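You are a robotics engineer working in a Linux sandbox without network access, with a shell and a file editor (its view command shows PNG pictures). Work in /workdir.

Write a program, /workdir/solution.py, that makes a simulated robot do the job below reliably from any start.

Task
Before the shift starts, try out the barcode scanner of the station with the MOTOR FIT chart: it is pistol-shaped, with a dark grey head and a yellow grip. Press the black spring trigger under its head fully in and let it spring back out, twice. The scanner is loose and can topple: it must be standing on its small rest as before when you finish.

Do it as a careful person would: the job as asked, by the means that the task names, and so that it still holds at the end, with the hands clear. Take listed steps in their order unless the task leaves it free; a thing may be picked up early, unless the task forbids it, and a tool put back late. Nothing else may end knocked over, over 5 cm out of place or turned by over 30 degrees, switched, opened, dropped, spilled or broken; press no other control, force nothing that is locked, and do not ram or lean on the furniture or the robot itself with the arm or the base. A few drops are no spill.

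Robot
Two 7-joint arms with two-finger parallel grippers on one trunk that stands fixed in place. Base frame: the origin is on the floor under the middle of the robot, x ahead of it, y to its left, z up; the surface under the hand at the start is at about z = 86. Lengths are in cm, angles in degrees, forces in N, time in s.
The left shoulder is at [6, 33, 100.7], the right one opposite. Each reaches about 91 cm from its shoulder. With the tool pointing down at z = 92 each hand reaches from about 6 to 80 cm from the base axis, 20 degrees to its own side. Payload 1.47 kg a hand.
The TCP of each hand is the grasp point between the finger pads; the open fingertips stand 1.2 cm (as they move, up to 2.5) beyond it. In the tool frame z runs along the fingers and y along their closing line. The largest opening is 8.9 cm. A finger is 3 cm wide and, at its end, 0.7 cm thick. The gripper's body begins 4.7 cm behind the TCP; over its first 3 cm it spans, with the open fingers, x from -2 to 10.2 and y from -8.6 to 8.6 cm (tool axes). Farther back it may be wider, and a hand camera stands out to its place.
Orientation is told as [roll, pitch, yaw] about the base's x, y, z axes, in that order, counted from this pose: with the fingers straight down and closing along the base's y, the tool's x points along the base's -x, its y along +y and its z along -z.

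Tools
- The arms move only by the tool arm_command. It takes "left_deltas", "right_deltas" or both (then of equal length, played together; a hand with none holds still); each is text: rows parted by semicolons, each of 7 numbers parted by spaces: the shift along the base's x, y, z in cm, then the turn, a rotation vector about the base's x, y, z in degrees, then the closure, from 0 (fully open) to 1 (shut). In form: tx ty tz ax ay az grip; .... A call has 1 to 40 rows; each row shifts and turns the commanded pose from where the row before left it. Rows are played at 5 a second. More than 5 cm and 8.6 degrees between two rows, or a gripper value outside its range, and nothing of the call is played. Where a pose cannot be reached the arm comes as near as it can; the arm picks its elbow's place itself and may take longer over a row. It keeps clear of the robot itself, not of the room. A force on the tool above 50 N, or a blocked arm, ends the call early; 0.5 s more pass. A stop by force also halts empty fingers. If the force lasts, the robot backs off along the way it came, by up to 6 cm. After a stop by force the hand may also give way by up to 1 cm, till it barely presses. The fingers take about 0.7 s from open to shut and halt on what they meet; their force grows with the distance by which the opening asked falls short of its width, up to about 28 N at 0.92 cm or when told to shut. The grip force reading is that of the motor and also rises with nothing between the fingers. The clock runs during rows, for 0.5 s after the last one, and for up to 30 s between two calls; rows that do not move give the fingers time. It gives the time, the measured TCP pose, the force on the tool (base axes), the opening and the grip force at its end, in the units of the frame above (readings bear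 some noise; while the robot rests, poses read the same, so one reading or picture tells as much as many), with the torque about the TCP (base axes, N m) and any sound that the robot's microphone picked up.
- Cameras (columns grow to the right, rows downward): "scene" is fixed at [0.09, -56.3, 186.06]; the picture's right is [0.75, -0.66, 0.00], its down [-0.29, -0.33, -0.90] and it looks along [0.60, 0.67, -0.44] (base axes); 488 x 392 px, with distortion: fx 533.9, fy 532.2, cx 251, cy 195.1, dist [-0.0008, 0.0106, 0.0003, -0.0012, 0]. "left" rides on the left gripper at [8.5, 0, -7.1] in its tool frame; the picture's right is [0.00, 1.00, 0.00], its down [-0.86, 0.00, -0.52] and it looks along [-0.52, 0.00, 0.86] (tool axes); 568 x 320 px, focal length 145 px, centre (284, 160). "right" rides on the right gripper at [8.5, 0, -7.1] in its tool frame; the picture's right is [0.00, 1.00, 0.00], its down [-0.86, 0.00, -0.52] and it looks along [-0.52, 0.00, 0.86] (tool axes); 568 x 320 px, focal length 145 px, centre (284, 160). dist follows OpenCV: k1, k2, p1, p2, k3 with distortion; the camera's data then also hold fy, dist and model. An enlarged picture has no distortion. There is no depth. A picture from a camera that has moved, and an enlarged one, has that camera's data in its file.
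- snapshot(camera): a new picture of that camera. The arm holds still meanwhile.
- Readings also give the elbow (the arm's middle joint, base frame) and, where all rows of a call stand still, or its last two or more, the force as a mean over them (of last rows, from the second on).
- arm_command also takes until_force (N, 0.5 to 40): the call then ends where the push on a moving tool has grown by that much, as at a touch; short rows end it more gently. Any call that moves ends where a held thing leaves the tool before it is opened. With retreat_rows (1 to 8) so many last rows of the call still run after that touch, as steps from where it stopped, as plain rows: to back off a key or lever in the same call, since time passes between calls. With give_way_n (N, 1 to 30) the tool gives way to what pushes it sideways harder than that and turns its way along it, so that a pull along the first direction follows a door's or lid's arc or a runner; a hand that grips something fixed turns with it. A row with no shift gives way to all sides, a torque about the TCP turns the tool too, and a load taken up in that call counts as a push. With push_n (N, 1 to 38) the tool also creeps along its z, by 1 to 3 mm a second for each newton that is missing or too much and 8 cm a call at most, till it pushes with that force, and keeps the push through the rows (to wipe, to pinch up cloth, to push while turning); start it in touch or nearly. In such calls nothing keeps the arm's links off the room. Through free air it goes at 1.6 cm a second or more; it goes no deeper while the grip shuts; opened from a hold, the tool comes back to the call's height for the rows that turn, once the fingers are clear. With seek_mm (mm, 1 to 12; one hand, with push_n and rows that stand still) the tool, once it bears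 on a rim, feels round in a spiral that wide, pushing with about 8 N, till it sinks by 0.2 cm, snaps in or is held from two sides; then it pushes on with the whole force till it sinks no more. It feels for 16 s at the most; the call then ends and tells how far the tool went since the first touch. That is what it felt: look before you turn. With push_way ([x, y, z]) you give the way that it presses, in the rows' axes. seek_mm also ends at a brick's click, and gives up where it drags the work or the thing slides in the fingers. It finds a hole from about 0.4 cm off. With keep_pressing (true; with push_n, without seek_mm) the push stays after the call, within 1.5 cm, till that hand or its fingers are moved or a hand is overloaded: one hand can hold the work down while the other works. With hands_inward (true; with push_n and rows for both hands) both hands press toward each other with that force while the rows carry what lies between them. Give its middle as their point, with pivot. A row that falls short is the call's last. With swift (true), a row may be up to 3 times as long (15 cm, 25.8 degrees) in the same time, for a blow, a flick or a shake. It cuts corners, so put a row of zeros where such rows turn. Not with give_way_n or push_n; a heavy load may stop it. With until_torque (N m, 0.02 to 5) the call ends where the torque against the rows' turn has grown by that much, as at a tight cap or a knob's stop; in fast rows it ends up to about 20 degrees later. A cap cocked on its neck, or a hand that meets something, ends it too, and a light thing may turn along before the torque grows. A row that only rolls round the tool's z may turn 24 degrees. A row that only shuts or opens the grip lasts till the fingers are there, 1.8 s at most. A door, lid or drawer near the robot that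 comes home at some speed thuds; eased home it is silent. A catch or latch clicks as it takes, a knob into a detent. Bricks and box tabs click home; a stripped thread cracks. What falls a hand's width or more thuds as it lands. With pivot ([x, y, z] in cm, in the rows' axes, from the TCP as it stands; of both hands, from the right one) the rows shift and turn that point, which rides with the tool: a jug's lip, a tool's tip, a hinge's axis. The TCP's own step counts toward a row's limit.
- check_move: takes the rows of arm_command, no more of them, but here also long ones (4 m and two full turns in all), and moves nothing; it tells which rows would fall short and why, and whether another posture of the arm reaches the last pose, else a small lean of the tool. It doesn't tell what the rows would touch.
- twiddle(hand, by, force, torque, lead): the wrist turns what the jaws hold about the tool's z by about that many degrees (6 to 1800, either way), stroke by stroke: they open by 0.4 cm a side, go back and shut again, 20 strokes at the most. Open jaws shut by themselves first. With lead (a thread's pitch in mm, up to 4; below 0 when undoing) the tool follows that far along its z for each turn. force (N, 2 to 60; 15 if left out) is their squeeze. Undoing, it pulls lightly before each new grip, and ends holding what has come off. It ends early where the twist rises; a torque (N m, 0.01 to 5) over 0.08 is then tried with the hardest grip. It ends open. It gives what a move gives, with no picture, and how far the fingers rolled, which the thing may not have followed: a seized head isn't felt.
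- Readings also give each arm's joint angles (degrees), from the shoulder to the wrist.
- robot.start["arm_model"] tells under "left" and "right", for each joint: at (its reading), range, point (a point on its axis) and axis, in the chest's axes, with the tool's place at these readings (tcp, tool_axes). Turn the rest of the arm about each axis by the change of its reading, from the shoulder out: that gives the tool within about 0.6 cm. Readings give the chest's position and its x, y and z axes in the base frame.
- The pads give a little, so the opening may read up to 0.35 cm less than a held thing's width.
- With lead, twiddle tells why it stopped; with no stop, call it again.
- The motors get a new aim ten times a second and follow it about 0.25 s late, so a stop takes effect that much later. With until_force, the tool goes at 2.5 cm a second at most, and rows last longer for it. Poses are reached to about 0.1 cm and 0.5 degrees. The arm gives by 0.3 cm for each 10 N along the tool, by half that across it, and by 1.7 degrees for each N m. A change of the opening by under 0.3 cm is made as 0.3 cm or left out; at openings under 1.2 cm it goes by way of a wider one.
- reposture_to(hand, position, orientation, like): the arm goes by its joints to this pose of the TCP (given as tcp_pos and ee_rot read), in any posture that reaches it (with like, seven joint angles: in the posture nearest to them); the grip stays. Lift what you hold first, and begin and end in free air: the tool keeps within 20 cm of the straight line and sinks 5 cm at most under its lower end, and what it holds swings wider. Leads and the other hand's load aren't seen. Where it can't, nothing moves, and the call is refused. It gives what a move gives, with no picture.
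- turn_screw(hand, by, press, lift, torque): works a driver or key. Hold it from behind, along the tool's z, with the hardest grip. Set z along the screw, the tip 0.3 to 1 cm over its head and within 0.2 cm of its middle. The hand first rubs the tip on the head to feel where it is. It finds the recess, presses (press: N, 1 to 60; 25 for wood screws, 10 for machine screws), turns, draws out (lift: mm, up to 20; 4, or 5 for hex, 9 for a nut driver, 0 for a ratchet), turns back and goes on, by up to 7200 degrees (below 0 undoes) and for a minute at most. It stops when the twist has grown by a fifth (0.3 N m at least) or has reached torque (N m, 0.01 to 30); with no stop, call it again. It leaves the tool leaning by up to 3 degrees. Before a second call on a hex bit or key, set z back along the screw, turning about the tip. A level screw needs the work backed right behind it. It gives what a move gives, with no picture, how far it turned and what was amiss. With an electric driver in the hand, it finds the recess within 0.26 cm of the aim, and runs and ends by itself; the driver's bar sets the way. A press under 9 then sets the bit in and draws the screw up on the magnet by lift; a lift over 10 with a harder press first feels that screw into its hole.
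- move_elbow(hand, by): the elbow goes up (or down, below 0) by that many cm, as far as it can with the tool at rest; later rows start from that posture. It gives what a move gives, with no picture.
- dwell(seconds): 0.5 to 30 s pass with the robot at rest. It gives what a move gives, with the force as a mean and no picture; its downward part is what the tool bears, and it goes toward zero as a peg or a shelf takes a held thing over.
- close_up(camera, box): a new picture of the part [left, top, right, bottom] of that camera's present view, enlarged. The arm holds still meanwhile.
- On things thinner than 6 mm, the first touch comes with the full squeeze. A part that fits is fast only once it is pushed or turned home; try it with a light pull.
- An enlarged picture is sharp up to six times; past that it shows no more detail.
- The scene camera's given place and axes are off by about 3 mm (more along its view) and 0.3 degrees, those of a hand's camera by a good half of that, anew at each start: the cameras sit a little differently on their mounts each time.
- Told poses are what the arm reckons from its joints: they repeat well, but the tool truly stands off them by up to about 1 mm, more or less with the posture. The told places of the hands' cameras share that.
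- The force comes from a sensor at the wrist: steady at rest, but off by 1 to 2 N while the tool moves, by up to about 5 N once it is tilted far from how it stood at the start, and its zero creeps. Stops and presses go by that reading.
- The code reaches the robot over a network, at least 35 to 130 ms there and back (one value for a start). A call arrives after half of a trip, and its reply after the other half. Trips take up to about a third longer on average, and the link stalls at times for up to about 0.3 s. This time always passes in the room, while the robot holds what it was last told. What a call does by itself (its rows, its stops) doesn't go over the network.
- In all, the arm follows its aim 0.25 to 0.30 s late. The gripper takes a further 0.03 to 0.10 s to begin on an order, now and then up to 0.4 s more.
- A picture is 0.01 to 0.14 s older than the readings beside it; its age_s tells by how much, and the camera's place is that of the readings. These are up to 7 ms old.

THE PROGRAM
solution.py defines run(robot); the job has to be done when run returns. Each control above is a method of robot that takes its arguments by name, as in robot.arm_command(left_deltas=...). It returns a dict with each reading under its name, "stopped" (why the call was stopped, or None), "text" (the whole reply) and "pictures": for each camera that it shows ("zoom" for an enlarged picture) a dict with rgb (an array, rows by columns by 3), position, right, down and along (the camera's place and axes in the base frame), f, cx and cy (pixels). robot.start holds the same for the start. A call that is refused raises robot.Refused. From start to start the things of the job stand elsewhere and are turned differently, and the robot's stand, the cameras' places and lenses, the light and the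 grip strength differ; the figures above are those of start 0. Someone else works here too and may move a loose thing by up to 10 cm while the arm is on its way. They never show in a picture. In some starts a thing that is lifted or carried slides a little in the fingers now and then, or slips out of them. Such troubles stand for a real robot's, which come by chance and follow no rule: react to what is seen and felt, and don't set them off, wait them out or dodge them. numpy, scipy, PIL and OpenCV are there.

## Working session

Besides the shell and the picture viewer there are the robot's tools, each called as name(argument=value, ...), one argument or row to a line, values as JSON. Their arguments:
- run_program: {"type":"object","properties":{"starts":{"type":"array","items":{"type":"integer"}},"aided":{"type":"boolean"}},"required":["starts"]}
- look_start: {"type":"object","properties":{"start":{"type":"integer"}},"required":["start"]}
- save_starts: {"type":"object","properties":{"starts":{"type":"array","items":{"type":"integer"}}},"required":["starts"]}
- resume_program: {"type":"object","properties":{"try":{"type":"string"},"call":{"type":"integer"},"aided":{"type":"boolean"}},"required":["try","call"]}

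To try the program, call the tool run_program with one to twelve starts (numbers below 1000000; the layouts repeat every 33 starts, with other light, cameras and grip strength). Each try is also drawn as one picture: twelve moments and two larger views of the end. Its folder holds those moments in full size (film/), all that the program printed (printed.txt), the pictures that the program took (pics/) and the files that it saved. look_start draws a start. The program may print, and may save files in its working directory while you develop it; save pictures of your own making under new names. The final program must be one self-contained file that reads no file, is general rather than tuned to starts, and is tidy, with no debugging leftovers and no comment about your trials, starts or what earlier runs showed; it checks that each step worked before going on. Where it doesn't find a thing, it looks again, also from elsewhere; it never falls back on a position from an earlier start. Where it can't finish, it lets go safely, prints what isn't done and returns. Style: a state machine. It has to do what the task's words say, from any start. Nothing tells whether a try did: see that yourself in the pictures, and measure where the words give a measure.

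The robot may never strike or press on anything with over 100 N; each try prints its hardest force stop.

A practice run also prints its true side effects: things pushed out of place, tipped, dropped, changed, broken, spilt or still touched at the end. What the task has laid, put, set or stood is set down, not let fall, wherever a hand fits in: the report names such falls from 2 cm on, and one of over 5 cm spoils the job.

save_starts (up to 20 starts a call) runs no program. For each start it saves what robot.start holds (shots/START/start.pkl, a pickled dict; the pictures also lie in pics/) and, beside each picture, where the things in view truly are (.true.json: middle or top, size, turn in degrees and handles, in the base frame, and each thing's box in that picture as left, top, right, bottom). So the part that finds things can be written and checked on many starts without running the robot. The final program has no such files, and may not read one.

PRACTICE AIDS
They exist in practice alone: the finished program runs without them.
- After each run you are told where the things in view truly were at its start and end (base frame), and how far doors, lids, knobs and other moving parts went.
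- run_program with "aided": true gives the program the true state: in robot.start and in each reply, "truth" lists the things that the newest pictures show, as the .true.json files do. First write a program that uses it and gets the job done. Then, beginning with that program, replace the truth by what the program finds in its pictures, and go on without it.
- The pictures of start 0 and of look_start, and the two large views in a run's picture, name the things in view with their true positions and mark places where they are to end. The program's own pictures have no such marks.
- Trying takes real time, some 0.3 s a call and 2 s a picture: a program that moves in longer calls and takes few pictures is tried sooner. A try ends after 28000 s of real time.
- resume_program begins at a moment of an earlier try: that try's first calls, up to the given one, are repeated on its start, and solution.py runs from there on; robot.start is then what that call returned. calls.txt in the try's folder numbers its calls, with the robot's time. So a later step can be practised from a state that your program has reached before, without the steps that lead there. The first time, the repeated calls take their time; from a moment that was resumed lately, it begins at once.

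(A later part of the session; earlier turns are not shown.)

run_program(
  starts=[495013,495015,495017,495018,495020,495022,495024,495025,495026,495028],
)

```text
start 495013: the program ran to its end; ended at 36 s after 26 calls; force stops 0; side effects: none; picture: runs/018_start495013/film.png
truly, at the start (base frame, cm): motor station scanner trigger middle [70.3, -13.7, 136.1], slid to -0.0 (shut 0.0, open 0.4); barcode scanner middle [70.6, -14.2, 134.6], turned 33.0 degrees; pump cover middle [65.2, -30.5, 110.4], turned -90.0 degrees; pump cover middle [65.2, -37.9, 110.4], turned -90.0 degrees; parts crate middle [70.2, -34.2, 118.0], turned -90.0 degrees; pump cover middle [70.6, -30.5, 113.0], turned -90.0 degrees; pump cover middle [70.6, -37.9, 113.0], turned -90.0 degrees; rusty valve with a torn seal middle [51.0, 16.0, 88.1], turned -60.0 degrees; actuator housing middle [56.0, 28.0, 88.5], turned -88.0 degrees; pump motor middle [62.2, 46.1, 92.7], turned -81.0 degrees; pump cover middle [76.1, -30.5, 115.5], turned -90.0 degrees; job card middle [55.0, -22.0, 86.0], turned -85.0 degrees; pump cover middle [76.1, -37.9, 115.5], turned -90.0 degrees
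truly, at the end (base frame, cm): motor station scanner trigger middle [70.3, -13.7, 136.1], slid to -0.0 (shut 0.0, open 0.4); barcode scanner middle [70.6, -14.2, 134.6], turned 34.0 degrees; parts crate middle [70.2, -34.2, 118.0], turned -90.0 degrees; pump cover middle [65.2, -30.5, 110.4], turned -90.0 degrees; pump cover middle [65.2, -37.9, 110.4], turned -90.0 degrees; pump cover middle [70.6, -30.5, 113.0], turned -90.0 degrees; pump cover middle [70.6, -37.9, 113.0], turned -90.0 degrees; motor station emergency stop middle [73.9, 29.3, 156.7], slid to -0.0 (shut 0.0, open 0.8); pump cover middle [76.1, -30.5, 115.5], turned -90.0 degrees; pump cover middle [76.1, -37.9, 115.5], turned -90.0 degrees; motor station reset button middle [76.0, 35.4, 157.1], slid to -0.0 (shut 0.0, open 0.4); motor station mode switch middle [75.1, 39.0, 156.9], turned to 0.0 degrees (shut 0.0, open 90.0)
truly, parts that move: motor station scanner trigger slides from 0 (shut) to 4 (open) mm: -0 at the start, -0 to 4 on the way, -0 at the end; motor station emergency stop slides from 0 (shut) to 8 (open) mm: -0 at the start, -0 to -0 on the way, -0 at the end; motor station reset button slides from 0 (shut) to 4 (open) mm: -0 at the start, -0 to -0 on the way, -0 at the end; motor station mode switch turns from 0 (shut) to 90 (open) degrees: 0 at the start, 0 to 0 on the way, 0 at the end; front instruction leaf turns from 0 (shut) to 95 (open) degrees: 0 at the start, 0 to 0 on the way, 0 at the end; middle instruction leaf turns from 0 (shut) to 91 (open) degrees: 0 at the start, 0 to 0 on the way, 0 at the end; back instruction leaf turns from 0 (shut) to 87 (open) degrees: 0 at the start, 0 to 0 on the way, 0 at the end; motor station nutrunner slides from 0 (shut) to 210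 (open) mm: -0 at the start, -0 to -0 on the way, -0 at the end
The scanner stands at [70.2, -14.0, 126.4], turned 33 degrees.
Press 1: the trigger is in, at an opening of 4.4 cm.
Press 2: the trigger is in, at an opening of 4.4 cm.
Done: the trigger was pressed twice and the scanner stands on its rest.

start 495015: the program ran to its end; ended at 37 s after 26 calls; force stops 0; side effects: none; picture: runs/018_start495015/film.png
truly, at the start (base frame, cm): motor station scanner trigger middle [74.3, 5.2, 136.1], slid to -0.0 (shut 0.0, open 0.4); barcode scanner middle [74.7, 5.6, 134.6], turned 130.0 degrees; rusty valve with a torn seal middle [56.0, 36.0, 88.1], turned -60.0 degrees; non-return valve middle [58.4, 29.2, 88.5], turned 17.0 degrees; non-return valve middle [58.4, 25.6, 88.5], turned -4.0 degrees; non-return valve middle [58.4, 22.0, 88.5], turned 33.0 degrees
truly, at the end (base frame, cm): motor station scanner trigger middle [74.3, 5.1, 136.1], slid to -0.0 (shut 0.0, open 0.4); barcode scanner middle [74.8, 5.5, 134.6], turned 129.0 degrees; pump cover middle [70.2, -17.9, 110.4], turned -90.0 degrees; parts crate middle [75.2, -14.2, 118.0], turned -90.0 degrees; pump cover middle [70.2, -10.5, 110.4], turned -90.0 degrees; pump cover middle [75.6, -17.9, 113.0], turned -90.0 degrees; pump cover middle [75.6, -10.5, 113.0], turned -90.0 degrees
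truly, parts that move: motor station scanner trigger slides from 0 (shut) to 4 (open) mm: -0 at the start, -0 to 4 on the way, -0 at the end; motor station nutrunner slides from 0 (shut) to 210 (open) mm: -0 at the start, -0 to -0 on the way, -0 at the end; front instruction leaf turns from 0 (shut) to 95 (open) degrees: 0 at the start, 0 to 0 on the way, 0 at the end; middle instruction leaf turns from 0 (shut) to 91 (open) degrees: 0 at the start, 0 to 0 on the way, 0 at the end; motor station emergency stop slides from 0 (shut) to 8 (open) mm: -0 at the start, -0 to -0 on the way, -0 at the end; back instruction leaf turns from 0 (shut) to 87 (open) degrees: 0 at the start, 0 to 0 on the way, 0 at the end; motor station clamp arm turns from -2 (shut) to 70 (open) degrees: 66.4 at the start, 66.4 to 66.4 on the way, 66.4 at the end; motor station clamp pad slides from 0 (shut) to 1 (open) mm: -0 at the start, -0 to -0 on the way, -0 at the end
The scanner stands at [74.4, 5.5, 126.5], turned 130 degrees.
Press 1: the trigger is in, at an opening of 4.37 cm.
Press 2: the trigger is in, at an opening of 4.37 cm.
Done: the trigger was pressed twice and the scanner stands on its rest.

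start 495017: the program ran to its end; ended at 40 s after 29 calls; force stops 0; side effects: none; picture: runs/018_start495017/film.png
truly, at the start (base frame, cm): motor station scanner trigger middle [65.2, -19.0, 136.1], slid to -0.0 (shut 0.0, open 0.4); barcode scanner middle [65.5, -19.5, 134.6], turned 34.0 degrees; pump cover middle [60.2, -35.5, 110.4], turned -90.0 degrees; pump cover middle [60.2, -42.9, 110.4], turned -90.0 degrees; parts crate middle [65.2, -39.2, 118.0], turned -90.0 degrees; pump cover middle [65.6, -35.5, 113.0], turned -90.0 degrees; pump cover middle [65.6, -42.9, 113.0], turned -90.0 degrees; pump motor middle [57.2, 41.1, 92.7], turned -81.0 degrees; pump cover middle [71.1, -35.5, 115.5], turned -90.0 degrees; pump cover middle [71.1, -42.9, 115.5], turned -90.0 degrees; actuator housing middle [51.0, 23.0, 88.5], turned -88.0 degrees; job card middle [50.0, -27.0, 86.0], turned -85.0 degrees; pump motor middle [49.1, 57.0, 92.7], turned -77.0 degrees; pump motor middle [57.2, 49.0, 92.7], turned -82.0 degrees; motor station start button middle [60.6, -33.5, 91.6], slid to -0.0 (shut 0.0, open 0.4); rusty valve with a torn seal middle [46.0, 11.0, 88.1], turned -60.0 degrees
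truly, at the end (base frame, cm): motor station scanner trigger middle [65.1, -18.8, 136.1], slid to -0.0 (shut 0.0, open 0.4); barcode scanner middle [65.4, -19.3, 134.6], turned 34.0 degrees; parts crate middle [65.2, -39.2, 118.0], turned -90.0 degrees; pump cover middle [60.2, -35.5, 110.4], turned -90.0 degrees; pump cover middle [65.6, -35.5, 113.0], turned -90.0 degrees; pump cover middle [60.2, -42.9, 110.4], turned -90.0 degrees; motor station emergency stop middle [68.9, 24.3, 156.7], slid to -0.0 (shut 0.0, open 0.8); pump cover middle [65.6, -42.9, 113.0], turned -90.0 degrees; pump cover middle [71.1, -35.5, 115.5], turned -90.0 degrees; motor station mode switch middle [70.1, 34.0, 156.9], turned to 0.0 degrees (shut 0.0, open 90.0); motor station reset button middle [71.0, 30.4, 157.1], slid to -0.0 (shut 0.0, open 0.4); pump cover middle [71.1, -42.9, 115.5], turned -90.0 degrees; front instruction leaf middle [71.2, -31.4, 166.0], turned to 0.0 degrees (shut 0.0, open 95.0); middle instruction leaf middle [72.1, -33.1, 166.0], turned to 0.0 degrees (shut 0.0, open 91.0); back instruction leaf middle [73.0, -34.8, 166.0], turned to 0.0 degrees (shut 0.0, open 87.0)
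truly, parts that move: motor station scanner trigger slides from 0 (shut) to 4 (open) mm: -0 at the start, -0 to 4 on the way, -0 at the end; motor station start button slides from 0 (shut) to 4 (open) mm: -0 at the start, -0 to -0 on the way, -0 at the end; motor station emergency stop slides from 0 (shut) to 8 (open) mm: -0 at the start, -0 to -0 on the way, -0 at the end; motor station mode switch turns from 0 (shut) to 90 (open) degrees: 0 at the start, 0 to 0 on the way, 0 at the end; motor station reset button slides from 0 (shut) to 4 (open) mm: -0 at the start, -0 to -0 on the way, -0 at the end; front instruction leaf turns from 0 (shut) to 95 (open) degrees: 0 at the start, 0 to 0 on the way, 0 at the end; middle instruction leaf turns from 0 (shut) to 91 (open) degrees: 0 at the start, 0 to 0 on the way, 0 at the end; back instruction leaf turns from 0 (shut) to 87 (open) degrees: 0 at the start, 0 to 0 on the way, 0 at the end
The scanner stands at [65.3, -19.1, 126.4], turned 33 degrees.
Press 1: the trigger is in, at an opening of 4.37 cm.
Press 2: the trigger is in, at an opening of 4.37 cm.
Done: the trigger was pressed twice and the scanner stands on its rest.

start 495018: the program ran to its end; ended at 36 s after 26 calls; force stops 0; side effects: none; picture: runs/018_start495018/film.png
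truly, at the start (base frame, cm): motor station scanner trigger middle [64.4, -18.1, 136.1], slid to -0.0 (shut 0.0, open 0.4); barcode scanner middle [64.8, -18.5, 134.6], turned 46.0 degrees; pump cover middle [60.2, -35.5, 110.4], turned -90.0 degrees; pump cover middle [60.2, -42.9, 110.4], turned -90.0 degrees; parts crate middle [65.2, -39.2, 118.0], turned -90.0 degrees; pump cover middle [65.6, -35.5, 113.0], turned -90.0 degrees; pump cover middle [65.6, -42.9, 113.0], turned -90.0 degrees; pump motor middle [57.2, 41.1, 92.7], turned -81.0 degrees; pump cover middle [71.1, -35.5, 115.5], turned -90.0 degrees; pump cover middle [71.1, -42.9, 115.5], turned -90.0 degrees; actuator housing middle [51.0, 23.0, 88.5], turned -88.0 degrees; job card middle [50.0, -27.0, 86.0], turned -85.0 degrees; pump motor middle [49.1, 57.0, 92.7], turned -77.0 degrees; pump motor middle [57.2, 49.0, 92.7], turned -82.0 degrees; motor station start button middle [60.6, -33.5, 91.6], slid to -0.0 (shut 0.0, open 0.4); rusty valve with a torn seal middle [46.0, 11.0, 88.1], turned -60.0 degrees
truly, at the end (base frame, cm): motor station scanner trigger middle [64.4, -18.1, 136.1], slid to -0.0 (shut 0.0, open 0.4); barcode scanner middle [64.8, -18.5, 134.6], turned 45.0 degrees; parts crate middle [65.2, -39.2, 118.0], turned -90.0 degrees; pump cover middle [60.2, -35.5, 110.4], turned -90.0 degrees; pump cover middle [65.6, -35.5, 113.0], turned -90.0 degrees; pump cover middle [60.2, -42.9, 110.4], turned -90.0 degrees; motor station emergency stop middle [68.9, 24.3, 156.7], slid to -0.0 (shut 0.0, open 0.8); pump cover middle [65.6, -42.9, 113.0], turned -90.0 degrees; pump cover middle [71.1, -35.5, 115.5], turned -90.0 degrees; motor station mode switch middle [70.1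, 34.0, 156.9], turned to 0.0 degrees (shut 0.0, open 90.0); motor station reset button middle [71.0, 30.4, 157.1], slid to -0.0 (shut 0.0, open 0.4); pump cover middle [71.1, -42.9, 115.5], turned -90.0 degrees; front instruction leaf middle [71.2, -31.4, 166.0], turned to 0.0 degrees (shut 0.0, open 95.0); middle instruction leaf middle [72.1, -33.1, 166.0], turned to 0.0 degrees (shut 0.0, open 91.0); back instruction leaf middle [73.0, -34.8, 166.0], turned to 0.0 degrees (shut 0.0, open 87.0)
truly, parts that move: motor station scanner trigger slides from 0 (shut) to 4 (open) mm: -0 at the start, -0 to 4 on the way, -0 at the end; motor station start button slides from 0 (shut) to 4 (open) mm: -0 at the start, -0 to -0 on the way, -0 at the end; motor station emergency stop slides from 0 (shut) to 8 (open) mm: -0 at the start, -0 to -0 on the way, -0 at the end; motor station mode switch turns from 0 (shut) to 90 (open) degrees: 0 at the start, 0 to 0 on the way, 0 at the end; motor station reset button slides from 0 (shut) to 4 (open) mm: -0 at the start, -0 to -0 on the way, -0 at the end; front instruction leaf turns from 0 (shut) to 95 (open) degrees: 0 at the start, 0 to 0 on the way, 0 at the end; middle instruction leaf turns from 0 (shut) to 91 (open) degrees: 0 at the start, 0 to 0 on the way, 0 at the end; back instruction leaf turns from 0 (shut) to 87 (open) degrees: 0 at the start, 0 to 0 on the way, 0 at the end
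The scanner stands at [64.5, -18.5, 126.2], turned 45 degrees.
Press 1: the trigger is in, at an opening of 4.39 cm.
Press 2: the trigger is in, at an opening of 4.39 cm.
Done: the trigger was pressed twice and the scanner stands on its rest.

start 495020: the program ran to its end; ended at 42 s after 26 calls; force stops 0; side effects: none; picture: runs/018_start495020/film.png
truly, at the start (base frame, cm): motor station scanner trigger middle [73.5, 5.7, 136.1], slid to -0.0 (shut 0.0, open 0.4); barcode scanner middle [73.1, 6.1, 134.6], turned -136.0 degrees; rusty valve with a torn seal middle [56.0, 36.0, 88.1], turned -60.0 degrees; non-return valve middle [58.4, 29.2, 88.5], turned 17.0 degrees; non-return valve middle [58.4, 25.6, 88.5], turned -4.0 degrees; non-return valve middle [58.4, 22.0, 88.5], turned 33.0 degrees
truly, at the end (base frame, cm): motor station scanner trigger middle [73.7, 5.6, 136.1], slid to -0.0 (shut 0.0, open 0.4); barcode scanner middle [73.2, 6.0, 134.6], turned -136.0 degrees; pump cover middle [70.2, -17.9, 110.4], turned -90.0 degrees; parts crate middle [75.2, -14.2, 118.0], turned -90.0 degrees; pump cover middle [70.2, -10.5, 110.4], turned -90.0 degrees; pump cover middle [75.6, -17.9, 113.0], turned -90.0 degrees; pump cover middle [75.6, -10.5, 113.0], turned -90.0 degrees
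truly, parts that move: motor station scanner trigger slides from 0 (shut) to 4 (open) mm: -0 at the start, -0 to 4 on the way, -0 at the end; front instruction leaf turns from 0 (shut) to 95 (open) degrees: 0 at the start, 0 to 0 on the way, 0 at the end; middle instruction leaf turns from 0 (shut) to 91 (open) degrees: 0 at the start, 0 to 0 on the way, 0 at the end; back instruction leaf turns from 0 (shut) to 87 (open) degrees: 0 at the start, 0 to 0 on the way, 0 at the end; motor station nutrunner slides from 0 (shut) to 210 (open) mm: -0 at the start, -0 to -0 on the way, -0 at the end; motor station start button slides from 0 (shut) to 4 (open) mm: -0 at the start, -0 to -0 on the way, -0 at the end; motor station toggle clamp turns from 0 (shut) to 70 (open) degrees: 70 at the start, 70 to 70 on the way, 70 at the end; motor station clamp arm turns from -2 (shut) to 70 (open) degrees: 66.4 at the start, 66.4 to 66.4 on the way, 66.4 at the end
The scanner stands at [73.0, 6.2, 126.4], turned -136 degrees.
Press 1: the trigger is in, at an opening of 4.4 cm.
Press 2: the trigger is in, at an opening of 4.4 cm.
Done: the trigger was pressed twice and the scanner stands on its rest.

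start 495022: the program ran to its end; ended at 36 s after 26 calls; force stops 0; side effects: none; picture: runs/018_start495022/film.png
truly, at the start (base frame, cm): motor station scanner trigger middle [64.6, -19.1, 136.1], slid to -0.0 (shut 0.0, open 0.4); barcode scanner middle [65.0, -19.5, 134.6], turned 49.0 degrees; parts crate middle [65.2, -39.2, 118.0], turned -90.0 degrees; pump motor middle [57.2, 41.1, 92.7], turned -81.0 degrees; actuator housing middle [51.0, 23.0, 88.5], turned -88.0 degrees; job card middle [50.0, -27.0, 86.0], turned -85.0 degrees; pump motor middle [49.1, 57.0, 92.7], turned -77.0 degrees; pump motor middle [57.2, 49.0, 92.7], turned -82.0 degrees; motor station start button middle [60.6, -33.5, 91.6], slid to -0.0 (shut 0.0, open 0.4); rusty valve with a torn seal middle [46.0, 11.0, 88.1], turned -60.0 degrees; pump motor middle [65.2, 41.0, 92.7], turned -82.0 degrees
truly, at the end (base frame, cm): motor station scanner trigger middle [64.5, -19.1, 136.1], slid to -0.0 (shut 0.0, open 0.4); barcode scanner middle [65.0, -19.4, 134.6], turned 49.0 degrees; parts crate middle [65.2, -39.2, 118.0], turned -90.0 degrees; pump cover middle [60.2, -35.5, 110.4], turned -90.0 degrees; motor station emergency stop middle [68.9, 24.3, 156.7], slid to -0.0 (shut 0.0, open 0.8); pump cover middle [65.6, -42.9, 113.0], turned -90.0 degrees; pump cover middle [71.1, -35.5, 115.5], turned -90.0 degrees; motor station mode switch middle [70.1, 34.0, 156.9], turned to 0.0 degrees (shut 0.0, open 90.0); pump cover middle [71.1, -42.9, 115.5], turned -90.0 degrees; front instruction leaf middle [71.2, -31.4, 166.0], turned to 0.0 degrees (shut 0.0, open 95.0); middle instruction leaf middle [72.1, -33.1, 166.0], turned to 0.0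 degrees (shut 0.0, open 91.0); back instruction leaf middle [73.0, -34.8, 166.0], turned to 0.0 degrees (shut 0.0, open 87.0)
truly, parts that move: motor station scanner trigger slides from 0 (shut) to 4 (open) mm: -0 at the start, -0 to 4 on the way, -0 at the end; motor station start button slides from 0 (shut) to 4 (open) mm: -0 at the start, -0 to -0 on the way, -0 at the end; motor station emergency stop slides from 0 (shut) to 8 (open) mm: -0 at the start, -0 to -0 on the way, -0 at the end; motor station mode switch turns from 0 (shut) to 90 (open) degrees: 0 at the start, 0 to 0 on the way, 0 at the end; front instruction leaf turns from 0 (shut) to 95 (open) degrees: 0 at the start, 0 to 0 on the way, 0 at the end; middle instruction leaf turns from 0 (shut) to 91 (open) degrees: 0 at the start, 0 to 0 on the way, 0 at the end; back instruction leaf turns from 0 (shut) to 87 (open) degrees: 0 at the start, 0 to 0 on the way, 0 at the end; motor station nutrunner slides from 0 (shut) to 210 (open) mm: -0 at the start, -0 to -0 on the way, -0 at the end
The scanner stands at [65.4, -19.5, 126.3], turned 49 degrees.
Press 1: the trigger is in, at an opening of 4.4 cm.
Press 2: the trigger is in, at an opening of 4.4 cm.
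Done: the trigger was pressed twice and the scanner stands on its rest.

start 495024: the program ran to its end; ended at 38 s after 29 calls; force stops 0; side effects: none; picture: runs/018_start495024/film.png
truly, at the start (base frame, cm): motor station scanner trigger middle [64.8, -18.3, 136.1], slid to -0.0 (shut 0.0, open 0.4); barcode scanner middle [65.2, -18.8, 134.6], turned 35.0 degrees; pump cover middle [60.2, -35.5, 110.4], turned -90.0 degrees; pump cover middle [60.2, -42.9, 110.4], turned -90.0 degrees; parts crate middle [65.2, -39.2, 118.0], turned -90.0 degrees; pump cover middle [65.6, -35.5, 113.0], turned -90.0 degrees; pump cover middle [65.6, -42.9, 113.0], turned -90.0 degrees; pump motor middle [57.2, 41.1, 92.7], turned -81.0 degrees; pump cover middle [71.1, -35.5, 115.5], turned -90.0 degrees; pump cover middle [71.1, -42.9, 115.5], turned -90.0 degrees; actuator housing middle [51.0, 23.0, 88.5], turned -88.0 degrees; job card middle [50.0, -27.0, 86.0], turned -85.0 degrees; pump motor middle [49.1, 57.0, 92.7], turned -77.0 degrees; pump motor middle [57.2, 49.0, 92.7], turned -82.0 degrees; motor station start button middle [60.6, -33.5, 91.6], slid to -0.0 (shut 0.0, open 0.4); rusty valve with a torn seal middle [46.0, 11.0, 88.1], turned -60.0 degrees
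truly, at the end (base frame, cm): motor station scanner trigger middle [64.8, -18.3, 136.1], slid to -0.0 (shut 0.0, open 0.4); barcode scanner middle [65.1, -18.8, 134.6], turned 35.0 degrees; parts crate middle [65.2, -39.2, 118.0], turned -90.0 degrees; pump cover middle [60.2, -35.5, 110.4], turned -90.0 degrees; pump cover middle [65.6, -35.5, 113.0], turned -90.0 degrees; pump cover middle [60.2, -42.9, 110.4], turned -90.0 degrees; motor station emergency stop middle [68.9, 24.3, 156.7], slid to -0.0 (shut 0.0, open 0.8); pump cover middle [65.6, -42.9, 113.0], turned -90.0 degrees; pump cover middle [71.1, -35.5, 115.5], turned -90.0 degrees; motor station mode switch middle [70.1, 34.0, 156.9], turned to 0.0 degrees (shut 0.0, open 90.0); motor station reset button middle [71.0, 30.4, 157.1], slid to -0.0 (shut 0.0, open 0.4); pump cover middle [71.1, -42.9, 115.5], turned -90.0 degrees; front instruction leaf middle [71.2, -31.4, 166.0], turned to 0.0 degrees (shut 0.0, open 95.0); middle instruction leaf middle [72.1, -33.1, 166.0], turned to 0.0 degrees (shut 0.0, open 91.0); back instruction leaf middle [73.0, -34.8, 166.0], turned to 0.0 degrees (shut 0.0, open 87.0)
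truly, parts that move: motor station scanner trigger slides from 0 (shut) to 4 (open) mm: -0 at the start, -0 to 4 on the way, -0 at the end; motor station start button slides from 0 (shut) to 4 (open) mm: -0 at the start, -0 to -0 on the way, -0 at the end; motor station emergency stop slides from 0 (shut) to 8 (open) mm: -0 at the start, -0 to -0 on the way, -0 at the end; motor station mode switch turns from 0 (shut) to 90 (open) degrees: 0 at the start, 0 to 0 on the way, 0 at the end; motor station reset button slides from 0 (shut) to 4 (open) mm: -0 at the start, -0 to -0 on the way, -0 at the end; front instruction leaf turns from 0 (shut) to 95 (open) degrees: 0 at the start, 0 to 0 on the way, 0 at the end; middle instruction leaf turns from 0 (shut) to 91 (open) degrees: 0 at the start, 0 to 0 on the way, 0 at the end; back instruction leaf turns from 0 (shut) to 87 (open) degrees: 0 at the start, 0 to 0 on the way, 0 at the end
The scanner stands at [64.9, -18.8, 126.3], turned 35 degrees.
Press 1: the trigger is in, at an opening of 4.4 cm.
Press 2: the trigger is in, at an opening of 4.4 cm.
Done: the trigger was pressed twice and the scanner stands on its rest.

start 495025: the program ran to its end; ended at 39 s after 26 calls; force stops 0; side effects: none; picture: runs/018_start495025/film.png
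truly, at the start (base frame, cm): motor station scanner trigger middle [70.1, -10.1, 136.1], slid to -0.0 (shut 0.0, open 0.4); barcode scanner middle [70.1, -9.5, 134.6], turned -179.0 degrees; parts crate middle [70.2, -29.2, 118.0], turned -90.0 degrees; pump cover middle [70.6, -32.9, 113.0], turned -90.0 degrees; pump cover middle [70.6, -25.5, 113.0], turned -90.0 degrees; rusty valve with a torn seal middle [51.0, 21.0, 88.1], turned -60.0 degrees; actuator housing middle [56.0, 33.0, 88.5], turned -88.0 degrees; non-return valve middle [53.4, 14.2, 88.5], turned 17.0 degrees; pump cover middle [76.1, -32.9, 115.5], turned -90.0 degrees; pump cover middle [76.1, -25.5, 115.5], turned -90.0 degrees
truly, at the end (base frame, cm): motor station scanner trigger middle [70.2, -10.0, 136.1], slid to -0.0 (shut 0.0, open 0.4); barcode scanner middle [70.2, -9.4, 134.6], turned -179.0 degrees; parts crate middle [70.2, -29.2, 118.0], turned -90.0 degrees; pump cover middle [65.2, -25.5, 110.4], turned -90.0 degrees; pump cover middle [65.2, -32.9, 110.4], turned -90.0 degrees; pump cover middle [70.6, -25.5, 113.0], turned -90.0 degrees; pump cover middle [70.6, -32.9, 113.0], turned -90.0 degrees; motor station emergency stop middle [73.9, 34.3, 156.7], slid to -0.0 (shut 0.0, open 0.8); pump cover middle [76.1, -25.5, 115.5], turned -90.0 degrees; pump cover middle [76.1, -32.9, 115.5], turned -90.0 degrees; motor station reset button middle [76.0, 40.4, 157.1], slid to -0.0 (shut 0.0, open 0.4); motor station mode switch middle [75.1, 44.0, 156.9], turned to 0.0 degrees (shut 0.0, open 90.0)
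truly, parts that move: motor station scanner trigger slides from 0 (shut) to 4 (open) mm: -0 at the start, -0 to 4 on the way, -0 at the end; motor station emergency stop slides from 0 (shut) to 8 (open) mm: -0 at the start, -0 to -0 on the way, -0 at the end; motor station reset button slides from 0 (shut) to 4 (open) mm: -0 at the start, -0 to -0 on the way, -0 at the end; motor station mode switch turns from 0 (shut) to 90 (open) degrees: 0 at the start, 0 to 0 on the way, 0 at the end; front instruction leaf turns from 0 (shut) to 95 (open) degrees: 0 at the start, 0 to 0 on the way, 0 at the end; middle instruction leaf turns from 0 (shut) to 91 (open) degrees: 0 at the start, 0 to 0 on the way, 0 at the end; back instruction leaf turns from 0 (shut) to 87 (open) degrees: 0 at the start, 0 to 0 on the way, 0 at the end; motor station nutrunner slides from 0 (shut) to 210 (open) mm: -0 at the start, -0 to -0 on the way, -0 at the end
The scanner stands at [70.3, -9.3, 126.2], turned -179 degrees.
Press 1: the trigger is in, at an opening of 4.37 cm.
Press 2: the trigger is in, at an opening of 4.37 cm.
Done: the trigger was pressed twice and the scanner stands on its rest.

start 495026: the program ran to its end; ended at 36 s after 26 calls; force stops 0; side effects: none; picture: runs/018_start495026/film.png
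truly, at the start (base frame, cm): motor station scanner trigger middle [63.1, -14.6, 136.1], slid to -0.0 (shut 0.0, open 0.4); barcode scanner middle [63.3, -15.2, 134.6], turned 21.0 degrees; parts crate middle [65.2, -34.2, 118.0], turned -90.0 degrees; pump cover middle [65.6, -37.9, 113.0], turned -90.0 degrees; pump cover middle [71.1, -30.5, 115.5], turned -90.0 degrees; pump cover middle [71.1, -37.9, 115.5], turned -90.0 degrees; actuator housing middle [51.0, 28.0, 88.5], turned -88.0 degrees; rusty valve with a torn seal middle [46.0, 16.0, 88.1], turned -60.0 degrees; pump motor middle [57.2, 46.1, 92.7], turned -81.0 degrees; motor station start button middle [60.6, -28.5, 91.6], slid to -0.0 (shut 0.0, open 0.4); job card middle [50.0, -22.0, 86.0], turned -85.0 degrees; pump motor middle [57.2, 54.0, 92.7], turned -82.0 degrees; non-return valve middle [48.4, 9.2, 88.5], turned 17.0 degrees; pump motor middle [49.1, 62.0, 92.7], turned -77.0 degrees
truly, at the end (base frame, cm): motor station scanner trigger middle [63.1, -14.6, 136.1], slid to -0.0 (shut 0.0, open 0.4); barcode scanner middle [63.3, -15.2, 134.6], turned 21.0 degrees; parts crate middle [65.2, -34.2, 118.0], turned -90.0 degrees; pump cover middle [60.2, -30.5, 110.4], turned -90.0 degrees; pump cover middle [60.2, -37.9, 110.4], turned -90.0 degrees; pump cover middle [65.6, -30.5, 113.0], turned -90.0 degrees; pump cover middle [65.6, -37.9, 113.0], turned -90.0 degrees; motor station emergency stop middle [68.9, 29.3, 156.7], slid to -0.0 (shut 0.0, open 0.8); pump cover middle [71.1, -30.5, 115.5], turned -90.0 degrees; pump cover middle [71.1, -37.9, 115.5], turned -90.0 degrees; motor station reset button middle [71.0, 35.4, 157.1], slid to -0.0 (shut 0.0, open 0.4); motor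 station mode switch middle [70.1, 39.0, 156.9], turned to 0.0 degrees (shut 0.0, open 90.0); front instruction leaf middle [71.2, -26.4, 166.0], turned to 0.0 degrees (shut 0.0, open 95.0); middle instruction leaf middle [72.1, -28.1, 166.0], turned to 0.0 degrees (shut 0.0, open 91.0); back instruction leaf middle [73.0, -29.8, 166.0], turned to 0.0 degrees (shut 0.0, open 87.0)
truly, parts that move: motor station scanner trigger slides from 0 (shut) to 4 (open) mm: -0 at the start, -0 to 4 on the way, -0 at the end; motor station start button slides from 0 (shut) to 4 (open) mm: -0 at the start, -0 to -0 on the way, -0 at the end; motor station emergency stop slides from 0 (shut) to 8 (open) mm: -0 at the start, -0 to -0 on the way, -0 at the end; motor station reset button slides from 0 (shut) to 4 (open) mm: -0 at the start, -0 to -0 on the way, -0 at the end; motor station mode switch turns from 0 (shut) to 90 (open) degrees: 0 at the start, 0 to 0 on the way, 0 at the end; front instruction leaf turns from 0 (shut) to 95 (open) degrees: 0 at the start, 0 to 0 on the way, 0 at the end; middle instruction leaf turns from 0 (shut) to 91 (open) degrees: 0 at the start, 0 to 0 on the way, 0 at the end; back instruction leaf turns from 0 (shut) to 87 (open) degrees: 0 at the start, 0 to 0 on the way, 0 at the end
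The scanner stands at [63.3, -15.1, 126.2], turned 20 degrees.
Press 1: the trigger is in, at an opening of 4.44 cm.
Press 2: the trigger is in, at an opening of 4.44 cm.
Done: the trigger was pressed twice and the scanner stands on its rest.

start 495028: the program ran to its end; ended at 41 s after 29 calls; force stops 0; side effects: none; picture: runs/018_start495028/film.png
truly, at the start (base frame, cm): motor station scanner trigger middle [66.6, -13.8, 136.1], slid to -0.0 (shut 0.0, open 0.4); barcode scanner middle [66.5, -14.4, 134.6], turned -4.0 degrees; parts crate middle [65.2, -34.2, 118.0], turned -90.0 degrees; pump cover middle [65.6, -30.5, 113.0], turned -90.0 degrees; pump cover middle [65.6, -37.9, 113.0], turned -90.0 degrees; actuator housing middle [51.0, 28.0, 88.5], turned -88.0 degrees; rusty valve with a torn seal middle [46.0, 16.0, 88.1], turned -60.0 degrees; pump motor middle [57.2, 46.1, 92.7], turned -81.0 degrees; motor station start button middle [60.6, -28.5, 91.6], slid to -0.0 (shut 0.0, open 0.4); job card middle [50.0, -22.0, 86.0], turned -85.0 degrees; pump motor middle [57.2, 54.0, 92.7], turned -82.0 degrees; non-return valve middle [48.4, 9.2, 88.5], turned 17.0 degrees; pump motor middle [49.1, 62.0, 92.7], turned -77.0 degrees
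truly, at the end (base frame, cm): motor station scanner trigger middle [66.6, -13.7, 136.1], slid to -0.0 (shut 0.0, open 0.4); barcode scanner middle [66.5, -14.3, 134.6], turned -4.0 degrees; parts crate middle [65.2, -34.2, 118.0], turned -90.0 degrees; pump cover middle [60.2, -30.5, 110.4], turned -90.0 degrees; pump cover middle [65.6, -30.5, 113.0], turned -90.0 degrees; pump cover middle [65.6, -37.9, 113.0], turned -90.0 degrees; motor station emergency stop middle [68.9, 29.3, 156.7], slid to -0.0 (shut 0.0, open 0.8); pump cover middle [71.1, -30.5, 115.5], turned -90.0 degrees; pump cover middle [71.1, -37.9, 115.5], turned -90.0 degrees; motor station mode switch middle [70.1, 39.0, 156.9], turned to 0.0 degrees (shut 0.0, open 90.0); front instruction leaf middle [71.2, -26.4, 166.0], turned to 0.0 degrees (shut 0.0, open 95.0); middle instruction leaf middle [72.1, -28.1, 166.0], turned to 0.0 degrees (shut 0.0, open 91.0); back instruction leaf middle [73.0, -29.8, 166.0], turned to 0.0 degrees (shut 0.0, open 87.0)
truly, parts that move: motor station scanner trigger slides from 0 (shut) to 4 (open) mm: -0 at the start, -0 to 4 on the way, -0 at the end; motor station start button slides from 0 (shut) to 4 (open) mm: -0 at the start, -0 to -0 on the way, -0 at the end; motor station emergency stop slides from 0 (shut) to 8 (open) mm: -0 at the start, -0 to -0 on the way, -0 at the end; motor station mode switch turns from 0 (shut) to 90 (open) degrees: 0 at the start, 0 to 0 on the way, 0 at the end; front instruction leaf turns from 0 (shut) to 95 (open) degrees: 0 at the start, 0 to 0 on the way, 0 at the end; middle instruction leaf turns from 0 (shut) to 91 (open) degrees: 0 at the start, 0 to 0 on the way, 0 at the end; back instruction leaf turns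 from 0 (shut) to 87 (open) degrees: 0 at the start, 0 to 0 on the way, 0 at the end; motor station nutrunner slides from 0 (shut) to 210 (open) mm: -0 at the start, -0 to -0 on the way, -0 at the end
The scanner stands at [66.3, -14.4, 126.1], turned -4 degrees.
Press 1: the trigger is in, at an opening of 4.36 cm.
Press 2: the trigger is in, at an opening of 4.36 cm.
Done: the trigger was pressed twice and the scanner stands on its rest.
```

```bash
cd /workdir; cmp solution.py runs/018_start495028/solution.py && echo "final == tested"; grep -nE "open\(|pickle|truth|FAULT|imread|imwrite|TODO|debug|trial" solution.py; echo "grep done"; grep -L "^Done" runs/01[678]*/printed.txt; grep -lE "Looking again|Stopped" runs/01[678]*/printed.txt; python - <<'E'
import cv2,glob,numpy as np
rs=sorted(glob.glob('runs/018_*'))
ims=[cv2.resize(cv2.imread(sorted(glob.glob(r+'/pics/*zoom.png'))[-1]),(240,240)) for r in rs]
cv2.imwrite('dev/m.png',np.vstack([np.hstack(ims[:5]),np.hstack(ims[5:])]))
E
```

```text
final == tested
grep done
```

View /workdir/dev/m.png

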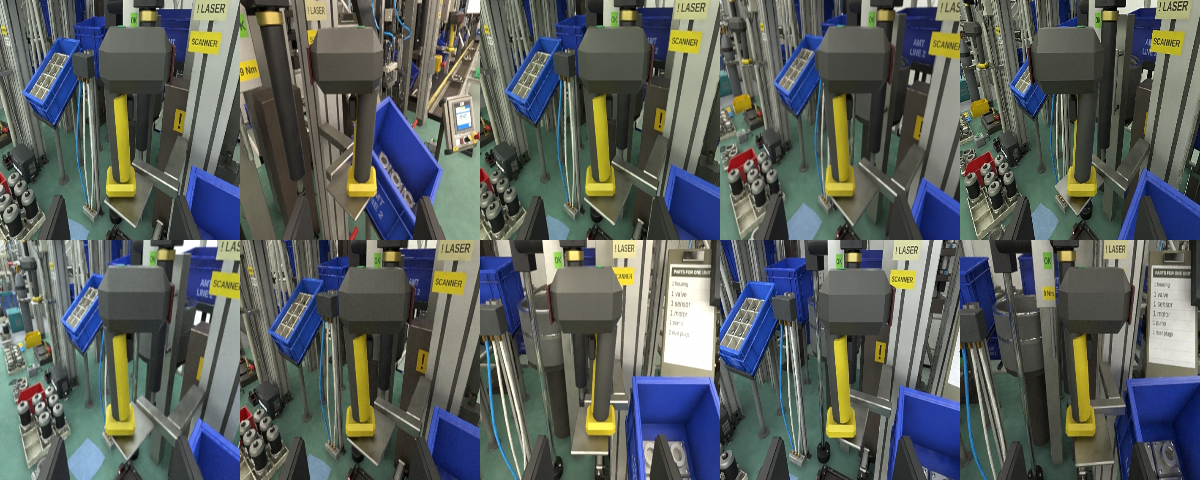

